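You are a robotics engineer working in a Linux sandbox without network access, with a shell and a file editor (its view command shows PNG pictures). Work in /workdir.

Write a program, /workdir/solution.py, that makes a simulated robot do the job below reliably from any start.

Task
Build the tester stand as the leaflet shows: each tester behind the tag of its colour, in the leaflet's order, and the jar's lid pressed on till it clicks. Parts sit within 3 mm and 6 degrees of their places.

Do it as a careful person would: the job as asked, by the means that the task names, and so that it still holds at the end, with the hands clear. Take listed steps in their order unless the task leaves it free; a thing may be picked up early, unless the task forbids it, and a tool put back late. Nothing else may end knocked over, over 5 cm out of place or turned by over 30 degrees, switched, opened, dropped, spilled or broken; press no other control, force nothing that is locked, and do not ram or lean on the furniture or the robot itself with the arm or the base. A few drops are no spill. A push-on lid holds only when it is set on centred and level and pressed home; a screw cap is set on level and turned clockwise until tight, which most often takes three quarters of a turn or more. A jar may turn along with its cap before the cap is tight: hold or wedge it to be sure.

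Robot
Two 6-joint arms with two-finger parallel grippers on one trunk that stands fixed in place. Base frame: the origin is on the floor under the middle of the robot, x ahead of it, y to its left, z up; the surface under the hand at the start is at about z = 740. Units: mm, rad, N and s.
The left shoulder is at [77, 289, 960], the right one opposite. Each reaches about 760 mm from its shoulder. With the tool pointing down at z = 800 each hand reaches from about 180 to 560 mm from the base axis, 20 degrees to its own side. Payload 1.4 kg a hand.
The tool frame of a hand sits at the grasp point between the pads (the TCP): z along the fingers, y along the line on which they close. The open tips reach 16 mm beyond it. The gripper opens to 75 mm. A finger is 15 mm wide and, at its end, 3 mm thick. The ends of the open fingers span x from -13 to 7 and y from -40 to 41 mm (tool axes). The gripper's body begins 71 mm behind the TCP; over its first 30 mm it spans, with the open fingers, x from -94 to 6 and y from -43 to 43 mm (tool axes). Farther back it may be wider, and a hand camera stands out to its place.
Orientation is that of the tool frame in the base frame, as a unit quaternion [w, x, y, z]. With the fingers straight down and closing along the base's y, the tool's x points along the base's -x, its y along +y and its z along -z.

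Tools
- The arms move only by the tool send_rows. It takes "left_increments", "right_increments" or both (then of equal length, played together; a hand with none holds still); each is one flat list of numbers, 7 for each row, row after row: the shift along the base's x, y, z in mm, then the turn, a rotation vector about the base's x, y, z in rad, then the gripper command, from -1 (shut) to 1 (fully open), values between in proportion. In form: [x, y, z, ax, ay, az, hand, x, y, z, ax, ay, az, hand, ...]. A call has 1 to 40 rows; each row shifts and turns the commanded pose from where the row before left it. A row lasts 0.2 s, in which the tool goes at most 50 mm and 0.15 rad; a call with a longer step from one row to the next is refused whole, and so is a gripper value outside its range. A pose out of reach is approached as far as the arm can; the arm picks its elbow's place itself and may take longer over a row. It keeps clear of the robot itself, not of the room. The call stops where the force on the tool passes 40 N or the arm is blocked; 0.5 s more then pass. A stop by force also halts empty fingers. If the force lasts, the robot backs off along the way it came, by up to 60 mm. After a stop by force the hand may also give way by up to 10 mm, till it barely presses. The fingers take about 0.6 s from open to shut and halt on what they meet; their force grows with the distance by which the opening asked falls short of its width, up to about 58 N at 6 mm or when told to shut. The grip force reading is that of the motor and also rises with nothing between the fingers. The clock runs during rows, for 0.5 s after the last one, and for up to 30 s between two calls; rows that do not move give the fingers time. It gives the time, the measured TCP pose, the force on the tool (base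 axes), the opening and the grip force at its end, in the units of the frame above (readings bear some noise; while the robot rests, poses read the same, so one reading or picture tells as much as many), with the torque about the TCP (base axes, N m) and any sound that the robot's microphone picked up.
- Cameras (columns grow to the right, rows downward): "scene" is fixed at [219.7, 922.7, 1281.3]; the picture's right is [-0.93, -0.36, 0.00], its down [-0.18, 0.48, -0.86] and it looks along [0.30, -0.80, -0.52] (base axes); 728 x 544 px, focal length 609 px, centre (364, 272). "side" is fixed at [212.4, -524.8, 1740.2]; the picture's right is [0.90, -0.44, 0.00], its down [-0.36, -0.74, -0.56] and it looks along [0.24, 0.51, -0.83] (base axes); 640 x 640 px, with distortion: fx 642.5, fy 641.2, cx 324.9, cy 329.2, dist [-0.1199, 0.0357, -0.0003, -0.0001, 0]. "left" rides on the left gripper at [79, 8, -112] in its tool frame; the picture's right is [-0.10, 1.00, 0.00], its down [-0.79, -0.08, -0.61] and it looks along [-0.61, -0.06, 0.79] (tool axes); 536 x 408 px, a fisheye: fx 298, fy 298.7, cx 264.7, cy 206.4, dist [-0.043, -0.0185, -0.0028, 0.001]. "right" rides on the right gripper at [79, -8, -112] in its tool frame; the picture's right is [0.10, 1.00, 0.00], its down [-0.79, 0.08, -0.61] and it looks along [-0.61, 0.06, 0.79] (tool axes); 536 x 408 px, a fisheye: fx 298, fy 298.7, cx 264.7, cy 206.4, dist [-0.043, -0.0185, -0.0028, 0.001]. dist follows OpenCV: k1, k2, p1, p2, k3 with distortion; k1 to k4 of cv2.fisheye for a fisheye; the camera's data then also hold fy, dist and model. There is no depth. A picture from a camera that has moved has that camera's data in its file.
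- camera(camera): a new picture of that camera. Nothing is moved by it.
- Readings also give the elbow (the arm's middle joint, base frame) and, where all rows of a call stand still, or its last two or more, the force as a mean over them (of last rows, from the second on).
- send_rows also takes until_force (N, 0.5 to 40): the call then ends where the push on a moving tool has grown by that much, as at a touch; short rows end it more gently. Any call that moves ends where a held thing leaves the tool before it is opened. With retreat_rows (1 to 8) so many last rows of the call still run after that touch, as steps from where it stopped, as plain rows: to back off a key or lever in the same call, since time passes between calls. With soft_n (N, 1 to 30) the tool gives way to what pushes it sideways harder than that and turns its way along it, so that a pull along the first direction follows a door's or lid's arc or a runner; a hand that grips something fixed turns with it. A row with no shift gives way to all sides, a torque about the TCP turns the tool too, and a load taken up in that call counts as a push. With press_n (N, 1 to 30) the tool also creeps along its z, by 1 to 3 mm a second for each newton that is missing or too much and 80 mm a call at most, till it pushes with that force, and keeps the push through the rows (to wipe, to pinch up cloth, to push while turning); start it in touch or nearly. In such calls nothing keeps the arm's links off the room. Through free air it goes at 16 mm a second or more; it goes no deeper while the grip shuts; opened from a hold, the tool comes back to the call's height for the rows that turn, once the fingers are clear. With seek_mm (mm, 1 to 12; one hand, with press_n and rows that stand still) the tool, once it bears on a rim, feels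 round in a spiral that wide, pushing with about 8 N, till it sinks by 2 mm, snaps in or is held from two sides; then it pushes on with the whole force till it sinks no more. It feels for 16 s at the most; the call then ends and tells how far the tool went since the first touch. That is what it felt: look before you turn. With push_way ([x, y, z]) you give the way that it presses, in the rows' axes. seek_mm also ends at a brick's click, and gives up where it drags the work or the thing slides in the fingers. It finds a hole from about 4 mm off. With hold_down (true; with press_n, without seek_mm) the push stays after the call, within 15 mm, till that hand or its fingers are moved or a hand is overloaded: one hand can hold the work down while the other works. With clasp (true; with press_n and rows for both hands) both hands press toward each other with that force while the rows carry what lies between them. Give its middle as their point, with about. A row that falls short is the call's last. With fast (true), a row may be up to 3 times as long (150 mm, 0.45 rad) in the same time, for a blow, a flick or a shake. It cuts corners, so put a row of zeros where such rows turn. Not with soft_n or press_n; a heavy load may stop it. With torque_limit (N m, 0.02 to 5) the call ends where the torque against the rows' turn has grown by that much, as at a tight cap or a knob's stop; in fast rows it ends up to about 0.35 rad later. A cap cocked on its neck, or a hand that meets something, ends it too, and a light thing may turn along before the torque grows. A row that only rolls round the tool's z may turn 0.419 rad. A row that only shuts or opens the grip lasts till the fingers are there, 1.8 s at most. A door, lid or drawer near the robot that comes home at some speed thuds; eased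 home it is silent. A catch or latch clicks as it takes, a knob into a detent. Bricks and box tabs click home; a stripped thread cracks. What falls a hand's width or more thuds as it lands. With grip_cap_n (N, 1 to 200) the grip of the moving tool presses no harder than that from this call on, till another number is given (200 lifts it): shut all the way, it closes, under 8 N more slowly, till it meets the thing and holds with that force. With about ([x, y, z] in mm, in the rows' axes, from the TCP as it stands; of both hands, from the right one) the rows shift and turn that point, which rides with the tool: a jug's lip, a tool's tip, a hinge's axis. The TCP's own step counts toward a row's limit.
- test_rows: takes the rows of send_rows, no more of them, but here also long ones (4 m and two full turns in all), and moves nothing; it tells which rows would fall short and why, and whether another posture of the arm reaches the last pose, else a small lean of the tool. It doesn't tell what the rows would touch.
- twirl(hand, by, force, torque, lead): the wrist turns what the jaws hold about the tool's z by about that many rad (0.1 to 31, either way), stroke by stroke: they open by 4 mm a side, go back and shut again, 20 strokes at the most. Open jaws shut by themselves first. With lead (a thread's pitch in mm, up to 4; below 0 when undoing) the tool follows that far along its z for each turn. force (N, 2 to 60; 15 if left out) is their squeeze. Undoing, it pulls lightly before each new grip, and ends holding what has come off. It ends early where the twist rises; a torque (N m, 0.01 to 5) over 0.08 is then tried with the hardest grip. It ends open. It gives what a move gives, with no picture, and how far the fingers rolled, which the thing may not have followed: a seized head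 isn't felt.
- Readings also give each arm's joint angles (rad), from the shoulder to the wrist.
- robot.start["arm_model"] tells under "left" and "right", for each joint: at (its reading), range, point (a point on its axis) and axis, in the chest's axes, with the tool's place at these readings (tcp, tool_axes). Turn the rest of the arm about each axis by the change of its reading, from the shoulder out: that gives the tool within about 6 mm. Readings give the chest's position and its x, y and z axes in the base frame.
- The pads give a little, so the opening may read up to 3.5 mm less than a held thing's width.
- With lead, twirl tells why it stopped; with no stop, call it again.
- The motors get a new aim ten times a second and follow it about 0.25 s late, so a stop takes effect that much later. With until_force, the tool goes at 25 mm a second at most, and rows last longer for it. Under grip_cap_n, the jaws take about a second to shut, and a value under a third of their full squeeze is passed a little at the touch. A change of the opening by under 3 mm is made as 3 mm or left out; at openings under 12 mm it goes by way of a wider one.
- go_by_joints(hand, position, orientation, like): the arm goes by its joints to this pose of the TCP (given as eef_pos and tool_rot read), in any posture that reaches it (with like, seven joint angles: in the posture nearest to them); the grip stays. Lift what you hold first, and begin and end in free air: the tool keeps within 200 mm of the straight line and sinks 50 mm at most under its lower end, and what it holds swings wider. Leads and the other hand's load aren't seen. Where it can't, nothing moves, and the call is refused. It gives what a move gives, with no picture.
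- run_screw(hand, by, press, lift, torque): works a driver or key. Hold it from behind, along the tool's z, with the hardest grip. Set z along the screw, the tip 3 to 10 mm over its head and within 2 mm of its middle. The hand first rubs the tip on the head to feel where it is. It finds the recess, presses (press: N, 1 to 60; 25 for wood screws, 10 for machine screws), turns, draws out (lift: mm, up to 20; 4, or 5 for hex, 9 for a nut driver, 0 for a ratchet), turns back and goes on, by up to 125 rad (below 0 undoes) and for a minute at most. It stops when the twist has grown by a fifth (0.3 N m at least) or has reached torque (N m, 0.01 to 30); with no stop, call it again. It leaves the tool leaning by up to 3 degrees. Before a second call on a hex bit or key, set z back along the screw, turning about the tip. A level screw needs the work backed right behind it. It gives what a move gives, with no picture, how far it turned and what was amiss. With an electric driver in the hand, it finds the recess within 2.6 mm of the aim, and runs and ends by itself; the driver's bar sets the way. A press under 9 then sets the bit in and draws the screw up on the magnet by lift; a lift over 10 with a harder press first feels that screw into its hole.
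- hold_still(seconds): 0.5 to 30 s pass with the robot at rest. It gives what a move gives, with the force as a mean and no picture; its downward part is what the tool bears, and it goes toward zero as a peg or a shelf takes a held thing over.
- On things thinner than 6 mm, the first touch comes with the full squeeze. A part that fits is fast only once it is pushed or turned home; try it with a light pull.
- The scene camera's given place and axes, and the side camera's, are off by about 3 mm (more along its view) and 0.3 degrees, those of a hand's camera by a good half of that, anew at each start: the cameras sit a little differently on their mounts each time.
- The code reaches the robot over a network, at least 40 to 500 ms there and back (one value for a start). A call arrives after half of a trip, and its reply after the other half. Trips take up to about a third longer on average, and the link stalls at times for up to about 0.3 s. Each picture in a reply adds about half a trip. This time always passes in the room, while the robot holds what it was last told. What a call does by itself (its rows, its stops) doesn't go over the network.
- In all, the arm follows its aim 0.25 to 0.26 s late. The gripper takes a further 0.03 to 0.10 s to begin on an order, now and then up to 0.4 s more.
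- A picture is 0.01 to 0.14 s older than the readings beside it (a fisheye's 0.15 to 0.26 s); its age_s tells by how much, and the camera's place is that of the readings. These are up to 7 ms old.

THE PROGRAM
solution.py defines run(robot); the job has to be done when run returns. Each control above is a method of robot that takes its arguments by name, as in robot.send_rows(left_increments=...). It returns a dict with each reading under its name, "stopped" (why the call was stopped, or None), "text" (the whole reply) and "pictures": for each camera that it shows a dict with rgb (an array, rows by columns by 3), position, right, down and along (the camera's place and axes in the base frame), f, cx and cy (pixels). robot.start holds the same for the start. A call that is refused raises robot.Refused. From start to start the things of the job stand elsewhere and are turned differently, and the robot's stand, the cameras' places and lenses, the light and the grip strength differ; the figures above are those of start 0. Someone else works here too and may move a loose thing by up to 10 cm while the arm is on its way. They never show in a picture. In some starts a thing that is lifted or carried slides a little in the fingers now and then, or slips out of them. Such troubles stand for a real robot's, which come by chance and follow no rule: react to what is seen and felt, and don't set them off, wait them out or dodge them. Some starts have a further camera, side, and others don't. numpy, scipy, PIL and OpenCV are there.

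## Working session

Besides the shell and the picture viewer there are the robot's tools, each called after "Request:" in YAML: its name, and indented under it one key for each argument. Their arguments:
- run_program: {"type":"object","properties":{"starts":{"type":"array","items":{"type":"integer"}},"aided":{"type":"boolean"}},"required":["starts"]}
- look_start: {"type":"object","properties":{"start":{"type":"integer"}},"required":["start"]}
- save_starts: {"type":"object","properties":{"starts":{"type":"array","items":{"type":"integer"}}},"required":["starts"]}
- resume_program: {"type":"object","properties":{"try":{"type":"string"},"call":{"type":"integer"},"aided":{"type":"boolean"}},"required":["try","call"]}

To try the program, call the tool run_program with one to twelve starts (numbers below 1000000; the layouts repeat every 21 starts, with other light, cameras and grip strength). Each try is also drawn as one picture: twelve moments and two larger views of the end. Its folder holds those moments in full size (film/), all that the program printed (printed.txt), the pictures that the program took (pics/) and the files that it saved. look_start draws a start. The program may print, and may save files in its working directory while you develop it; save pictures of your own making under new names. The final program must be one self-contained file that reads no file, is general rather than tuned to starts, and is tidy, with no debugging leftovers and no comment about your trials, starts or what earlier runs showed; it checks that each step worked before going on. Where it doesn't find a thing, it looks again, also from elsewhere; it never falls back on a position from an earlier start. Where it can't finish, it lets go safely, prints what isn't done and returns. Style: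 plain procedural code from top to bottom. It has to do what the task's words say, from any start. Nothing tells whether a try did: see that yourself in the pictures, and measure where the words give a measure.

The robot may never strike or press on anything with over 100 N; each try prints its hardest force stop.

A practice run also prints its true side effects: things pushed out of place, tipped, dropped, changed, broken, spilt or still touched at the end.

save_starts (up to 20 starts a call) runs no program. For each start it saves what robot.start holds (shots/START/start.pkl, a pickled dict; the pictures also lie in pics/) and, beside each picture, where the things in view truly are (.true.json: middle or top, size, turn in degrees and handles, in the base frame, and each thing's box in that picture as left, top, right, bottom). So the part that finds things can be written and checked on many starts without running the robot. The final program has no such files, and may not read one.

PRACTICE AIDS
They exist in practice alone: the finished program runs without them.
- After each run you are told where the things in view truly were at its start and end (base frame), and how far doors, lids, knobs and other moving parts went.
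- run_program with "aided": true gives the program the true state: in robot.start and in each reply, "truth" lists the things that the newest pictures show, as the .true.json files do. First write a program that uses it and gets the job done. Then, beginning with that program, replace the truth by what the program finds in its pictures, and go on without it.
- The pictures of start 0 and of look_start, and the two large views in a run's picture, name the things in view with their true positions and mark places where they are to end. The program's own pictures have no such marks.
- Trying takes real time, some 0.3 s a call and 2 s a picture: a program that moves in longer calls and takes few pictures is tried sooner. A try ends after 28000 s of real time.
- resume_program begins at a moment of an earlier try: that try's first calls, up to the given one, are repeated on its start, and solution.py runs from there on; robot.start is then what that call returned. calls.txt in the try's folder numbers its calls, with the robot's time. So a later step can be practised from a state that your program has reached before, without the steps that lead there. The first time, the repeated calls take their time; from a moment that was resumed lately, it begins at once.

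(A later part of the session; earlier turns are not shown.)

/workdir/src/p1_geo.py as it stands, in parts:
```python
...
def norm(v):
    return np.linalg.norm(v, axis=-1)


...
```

```bash
cd /workdir; ls runs/068_start112 runs/068_start112/film | head -40; cat tools/endv.py; grep -n -i "click\|snap" runs/068_start112/calls.txt | head -3; tail -3 runs/068_start112/calls.txt | cut -c1-200
```

```text
runs/068_start112:
calls.txt
film
film.png
pics
printed.txt
solution.py

runs/068_start112/film:
00_0s.png
01_24s.png
02_95s.png
03_145s.png
04_219s.png
05_311s.png
06_489s.png
07_673s.png
08_838s.png
09_979s.png
10_1203s.png
11_1406s.png
# endv.py RUN [cam] : last hand pictures of a batch
import sys,glob,cv2,numpy as np
ims=[];cam=sys.argv[2] if len(sys.argv)>2 else 'right'
for d in sorted(glob.glob(f'/workdir/runs/{sys.argv[1]}_start*'),key=lambda d:int(d.split('start')[1])):
    f=sorted(glob.glob(d+f'/pics/*_{cam}.png'),key=lambda f:int(f.split('/')[-1].split('_')[0]))[-1]
    im=cv2.imread(f)[::-1,::-1][48:408,70:470];im=(255*(im/255.)**.75).astype(np.uint8).copy()
    cv2.putText(im,d.split('start')[1],(4,20),0,.7,(255,255,255),2);ims.append(im)
while len(ims)%4:ims.append(0*ims[0])
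cv2.imwrite('/workdir/viz/v.png',np.vstack([np.hstack(ims[k:k+4]) for k in range(0,len(ims),4)]))
729 1393.8 s camera
730 1401.0 s send_rows
731 1405.6 s send_rows
```

View /workdir/runs/068_start118/film.png

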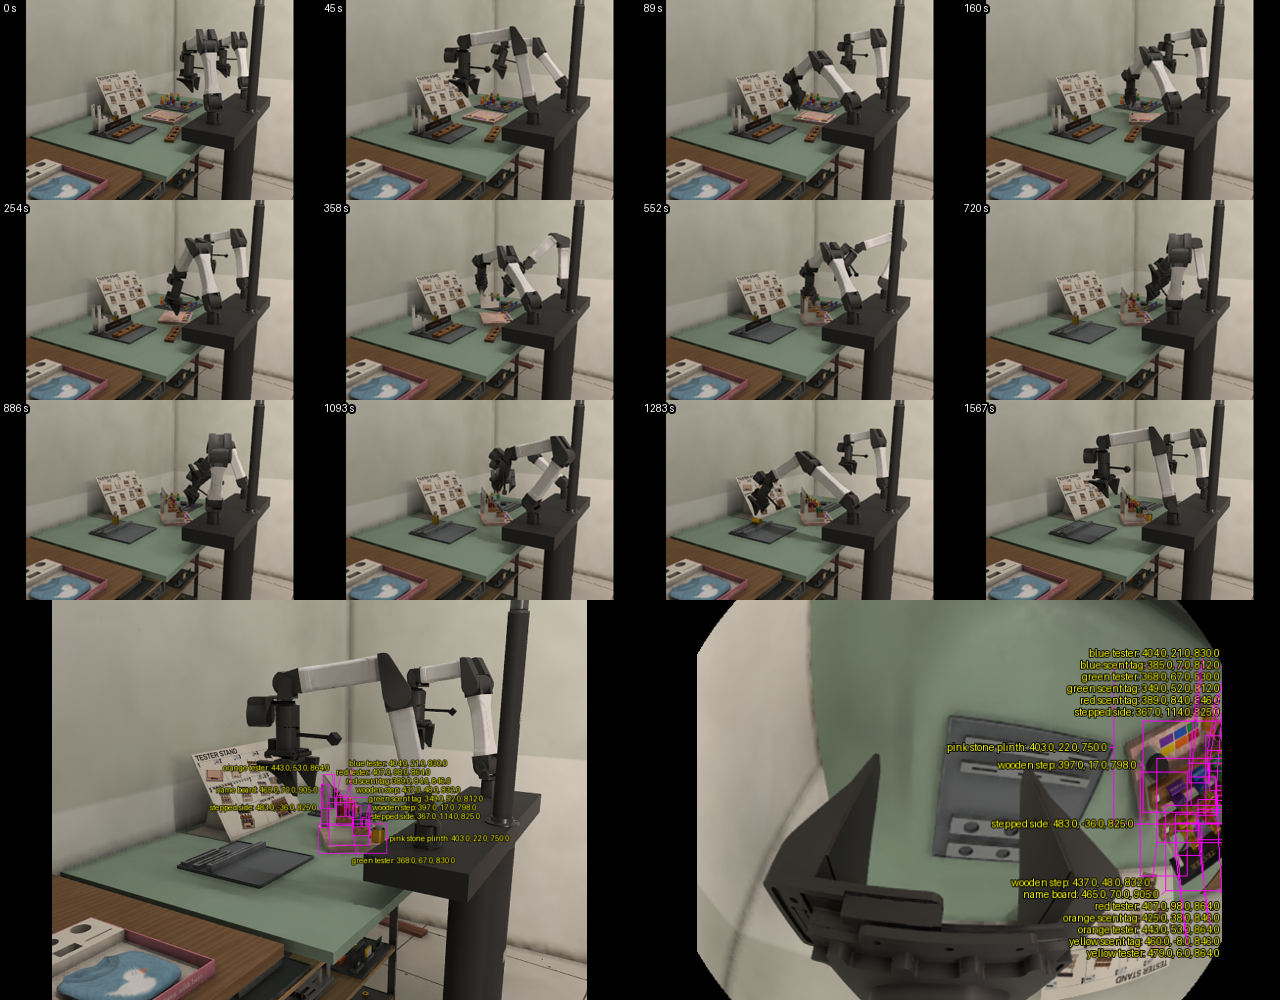

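```bash
cd /workdir && cat > tools/meas68.py <<'E'
import numpy as np
D={
112:"411 24 -34|505 -6|348 101|406 19|435 60|454 89|378 79|391 99|426 47|439 67|474 15|487 34|350 38|362 57|398 6|411 25",
113:"402 124 -34|495 93|338 200|397 117|426 159|445 188|369 179|381 197|417 146|430 165|465 114|478 133|340 136|352 156|387 104|401 124",
114:"410 40 -38|502 3|352 121|405 34|436 74|458 102|380 97|395 116|427 62|441 80|472 26|487 44|349 57|363 76|395 21|410 40",
115:"397 116 -44|484 70|348 202|391 111|427 147|451 172|373 175|390 191|416 135|432 152|458 95|474 112|338 139|354 155|380 99|396 116",
116:"403 109 -49|486 55|362 199|397 105|436 137|461 160|385 170|403 186|423 126|441 142|461 83|478 97|347 137|364 153|385 94|403 110",
117:"400 138 -45|487 91|352 225|395 133|430 169|454 194|378 198|394 214|419 157|435 173|460 116|477 133|342 162|359 178|383 121|400 138",
118:"403 22 -52|483 -36|367 114|397 17|437 48|465 70|389 84|407 98|425 38|443 53|460 -8|479 6|349 52|368 67|385 7|404 21",
119:"414 67 -55|491 5|382 161|408 62|449 91|478 112|403 130|422 143|436 83|455 95|469 35|489 48|361 100|380 113|395 53|414 66",
120:"390 115 -54|469 54|357 208|384 110|425 140|453 161|378 177|397 191|412 130|432 144|446 84|466 97|337 147|356 162|372 100|390 115",
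121:"411 21 -53|491 -38|376 113|405 16|445 47|473 69|397 83|416 97|433 37|452 51|468 -9|487 5|357 52|375 66|393 6|412 21",
122:"390 88 -36|483 54|329 166|385 82|415 123|436 151|359 144|373 163|406 110|420 129|453 76|467 94|329 103|342 122|376 68|390 88",
123:"388 142 -48|472 89|346 232|382 137|420 170|446 194|369 203|387 218|408 160|425 175|446 116|464 131|332 170|349 184|370 126|387 142"}
G=np.array([(95,28),(-95,28),(0,-7),(0,43),(0,78),(-58,27),(-58,50),(0,27),(0,50),(58,27),(58,50),(-58,-23),(-58,0),(0,-23),(0,0)],float)
L=[]
for s,t in D.items():
    p=[list(map(float,a.split())) for a in t.split('|')];x,y,a=p[0];a=np.radians(a)
    loc=(np.array(p[1:])-(x,y))@np.array([[np.cos(a),-np.sin(a)],[np.sin(a),np.cos(a)]]);L.append(loc)
    print(s,'worst offset %.1f mm'%np.linalg.norm(loc-G,axis=1).max())
print(np.mean(L,0).round(1).tolist())
E
python tools/meas68.py; grep -n "def build_order" -A22 src/p*.py | cut -c1-150; grep -n "clicked" -B3 -A6 src/p7_hand.py
cat > tools/endv2.py <<'E'
import sys,glob,cv2,numpy as np
ims=[];cam=sys.argv[2]
for d in sorted(glob.glob(f'/workdir/runs/{sys.argv[1]}_start*'),key=lambda d:int(d.split('start')[1])):
    f=sorted(glob.glob(d+f'/pics/*_{cam}.png'),key=lambda f:int(f.split('/')[-1].split('_')[0]))[-1]
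    im=cv2.imread(f)[::-1,::-1][68:408,60:480];im=(255*(im/255.)**.7).astype(np.uint8).copy()
    cv2.putText(im,d.split('start')[1],(4,20),0,.7,(255,255,255),2);ims.append(im)
while len(ims)%4:ims.append(0*ims[0])
cv2.imwrite(f'/workdir/viz/end_{cam}.png',np.vstack([np.hstack(ims[k:k+4]) for k in range(0,len(ims),4)]))
E
python tools/endv2.py 068 right; python tools/endv2.py 068 left
```

```text
112 worst offset 1.5 mm
113 worst offset 2.3 mm
114 worst offset 1.3 mm
115 worst offset 1.8 mm
116 worst offset 1.3 mm
117 worst offset 1.4 mm
118 worst offset 1.6 mm
119 worst offset 1.7 mm
120 worst offset 1.6 mm
121 worst offset 1.7 mm
122 worst offset 1.5 mm
123 worst offset 1.4 mm
[[95.1, 27.5], [-95.1, 27.9], [-0.2, -7.7], [0.1, 42.9], [-0.3, 77.9], [-58.0, 26.7], [-57.8, 50.0], [0.2, 27.0], [0.2, 50.3], [58.0, 27.0], [58.5, 50.3], [-57.9, -24.0], [-58.1, -0.8], [0.1, -23.8], [-0.1, -0.0]]
src/p6_plan.py:8:def build_order():
src/p6_plan.py-9-    """The leaflet's steps: the part, the hand, what it goes into and its place there."""
src/p6_plan.py-10-    jobs = [('side 1', 'left', 'plinth', shift(95, 28, SLOT_FLOOR)),
src/p6_plan.py-11-            ('side 2', 'left', 'plinth', shift(-95, 28, SLOT_FLOOR)),
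src/p6_plan.py-12-            ('step 1', 'left', 'plinth', shift(0, -7, SLOT_FLOOR + 42)),
src/p6_plan.py-13-            ('step 2', 'left', 'plinth', shift(0, 43, SLOT_FLOOR + 76)),
src/p6_plan.py-14-            ('board', 'left', 'plinth', shift(0, 78, SLOT_FLOOR + 127))]
src/p6_plan.py-15-    for kind, y, z in (('tag', -16.2, TAG_FLOOR), ('tester', 7, TESTER_FLOOR)):
src/p6_plan.py-16-        jobs += [(f'{kind} {colour}', 'right', f'step {2 - k // 3}', shift(58 * (k % 3 - 1), y, z))
src/p6_plan.py-17-                 for k, colour in enumerate(COLOURS)]
src/p6_plan.py-18-    return jobs + [('cup', 'left', 'plinth', shift(-84, -65, WELL_FLOOR)),
src/p6_plan.py-19-                   ('jar', 'right', 'plinth', shift(84, -65, WELL_FLOOR)),
src/p6_plan.py-20-                   ('lid', 'right', 'jar', shift(z=36))]
src/p6_plan.py-21-
src/p6_plan.py-22-
src/p6_plan.py-23-BASES = {name: base for name, _, base, _ in build_order()}
src/p6_plan.py-24-PLACES = {name: place for name, _, _, place in build_order()}
src/p6_plan.py-25-FRAME = ('side 1', 'side 2', 'step 1', 'step 2', 'board')
src/p6_plan.py-26-WIDTH = dict(side=20, step=48, board=4, tag=36, tester=18, cup=40, jar=40, lid=42)
src/p6_plan.py-27-PICK_ROOM, PLACE_ROOM = 15, 9
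src/p6_plan.py-28-
src/p6_plan.py-29-
src/p6_plan.py-30-# How each kind of part enters its seat: the corner that leads, the tilt about
279-
280-
281-def press_lid(hand):
282:    """Presses the lid on, harder each time, and returns whether it has clicked."""
283-    for force in (10, 18, 26, 33):
284:        if ROBOT['clicked']:
285-            break
286-        level = seat_of('lid') @ shift(z=seat_error('lid')[2, 3]), -force * UP, (0, 0, 0)
287-        play(hand, 'lid', [(6, *level), (4, *level)])
288-        log('press', force, six(seat_error('lid')), ROBOT['reply'][hand + '_contact_force'])
289:    return ROBOT['clicked']
290-
291-
292-def feel_in(hand, name):
293-    """Sets the leading corner down, draws it against the rim, then rights the part and presses it."""
294-    corner, _, inset, depth = ENTRY[kind_of(name)]
295-    lead, bias = np.r_[corner, 0], -2.0 * np.r_[np.sign(inset), 0]
--
323-    """Puts a held part in its seat. At a further attempt it is watched from elsewhere, and then gripped anew."""
324-    depth, skin_points = ENTRY[kind_of(name)][3], NODES[name]['shape']['skin']
325-    ROBOT['spin'] = placing(hand, name, inv(NODES[name]['T']))[1]
326:    hover, ROBOT['clicked'] = entry_pose(name, depth + 6), False
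327-    watch(other(hand), apply(hover, skin_points[skin_points[:, 2] < 20]),
328-          [tool_for(name, shift(z=z) @ hover) for z in (-depth, 40)], -1 if again else 0.12)
329-    for _ in range(3):
330-        near = aim(hand, name)
331-        checkpoint(name + ' aim')
332-        if near and feel_in(hand, name):
```

View /workdir/viz/end_right.png

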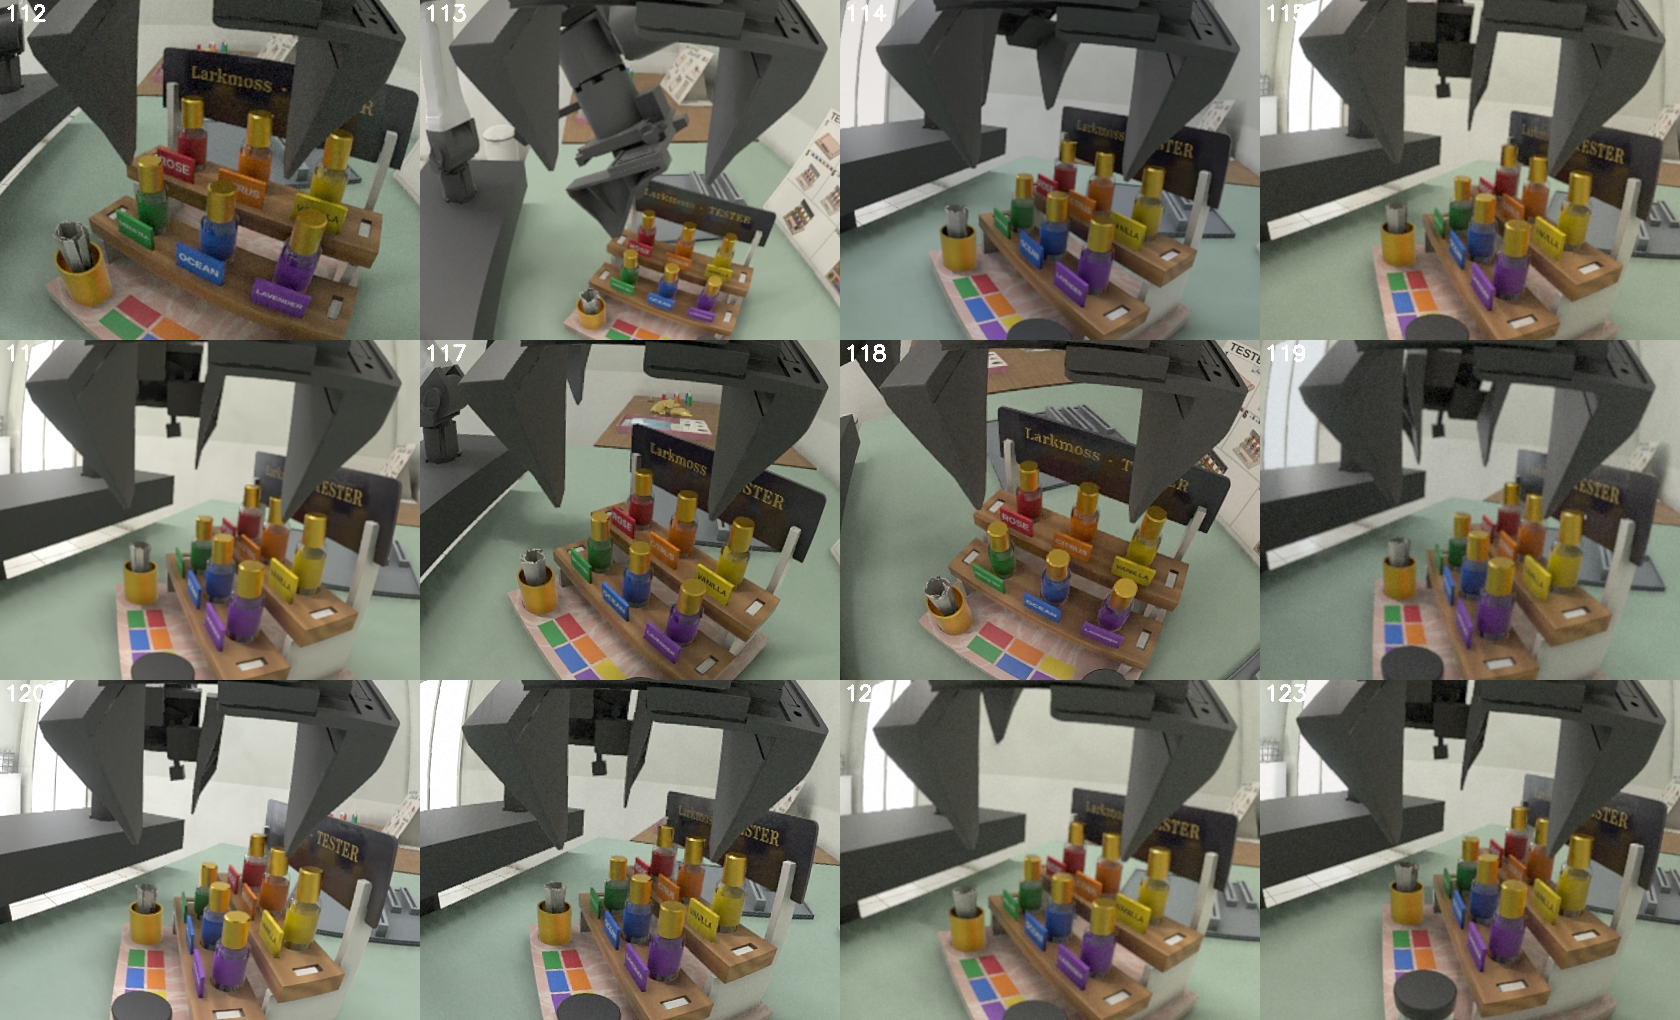

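View /workdir/viz/end_left.png

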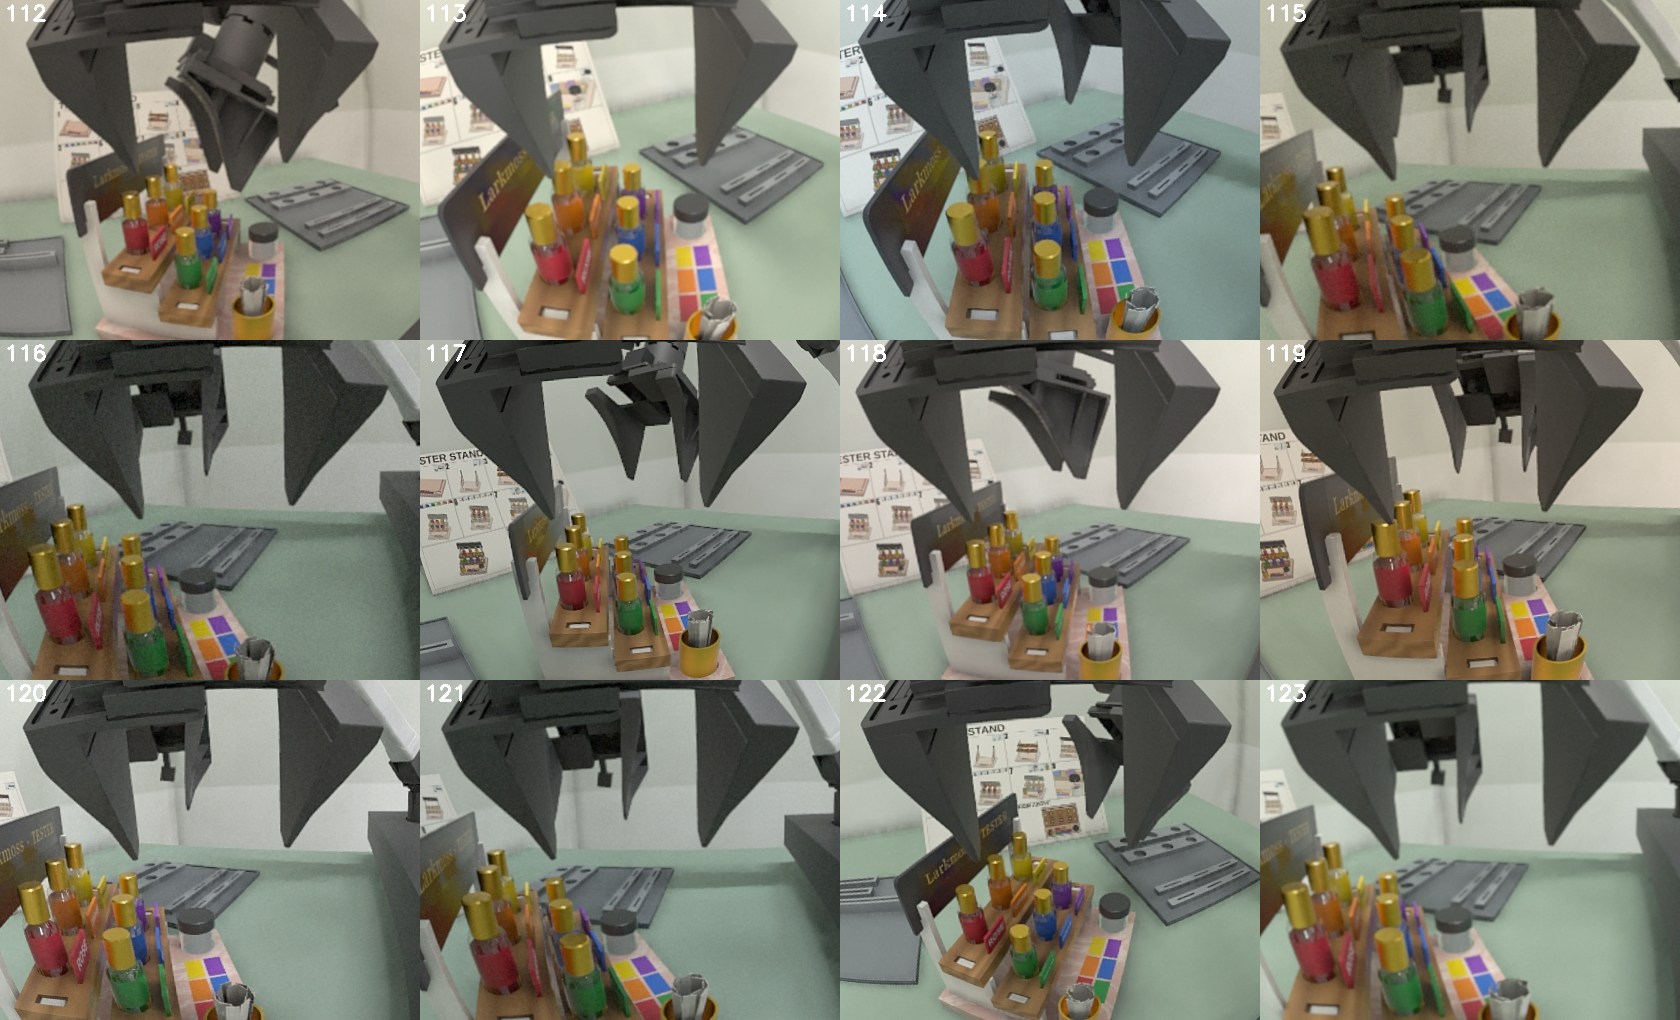

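```bash
cd /workdir && md5sum solution.py runs/068_start123/solution.py && grep -nEi "trial|debug|pickle|\bopen\(|imread|imwrite|truth|checkpoint|[^.]log\(|TODO|earlier run|layout|os\.|sleep" solution.py; grep -n "print(" solution.py | cut -c1-130; grep -n "press_lid" -B2 -A3 solution.py | sed -n 8,20p; python -c "import ast;ast.parse(open('solution.py').read());print('parses')"; cat runs/068_*/printed.txt | sed -E 's/ (1|2|blue|purple|orange)//' | sort | uniq -c
```

```text
d88ae2f132a1cabf1ad51d3c604ff1dd  solution.py
d88ae2f132a1cabf1ad51d3c604ff1dd  runs/068_start123/solution.py
801:    trials = [(mm, np.eye(4), 0.87 - mm / 40) for mm in shifts]
803:        trials.insert(2, (4, pose(-12 * unit(where(holder_of(name))[2, :3] * [1, 0, 1])), 0.77))
805:        trials += [(4, turn(y=swing), 0.6) for swing in (15, -15, 30, -30, 45, -45)]
806:    for mm, slid, poor in trials:
2401:            print(f'Trying again, as {why}.')
2419:            print(f'Trying again, as {why}.')
2450:            print(f'The {hand} hand could not be taken clear: {why}.')
2465:        print('The tester stand is built.')
2467:        print(f'Stopped, as {why}. Not done: {", ".join(left_to_do)}.')
2178-    play(hand, name, keys + [(3, *home)])
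2179-    if name == 'lid':
2180:        return press_lid(hand)
2181-    for push in (3, 6, 9):
2182-        astray = kind_of(name) == 'tag' and abs(seat_error(name)[1, 3]) > 4
2183-        if astray or proud(name) < (1 if push == 3 else 2.2) or (push > 3 and proud(name) > rim - 2):
parses
     12 The tester stand is built.
      1 Trying again, as the board has slid in the fingers.
      1 Trying again, as the cup slipped out of the fingers.
      5 Trying again, as the fingers missed the plinth.
      1 Trying again, as the fingers missed the side.
      1 Trying again, as the fingers missed the tester.
      1 Trying again, as the jar is not where it was.
      1 Trying again, as the lid is not where it was.
      1 Trying again, as the plinth is not where it was.
      1 Trying again, as the step has shifted.
      1 Trying again, as the step is not where it was.
      2 Trying again, as the step slipped out of the fingers.
      2 Trying again, as the tag does not go in.
```

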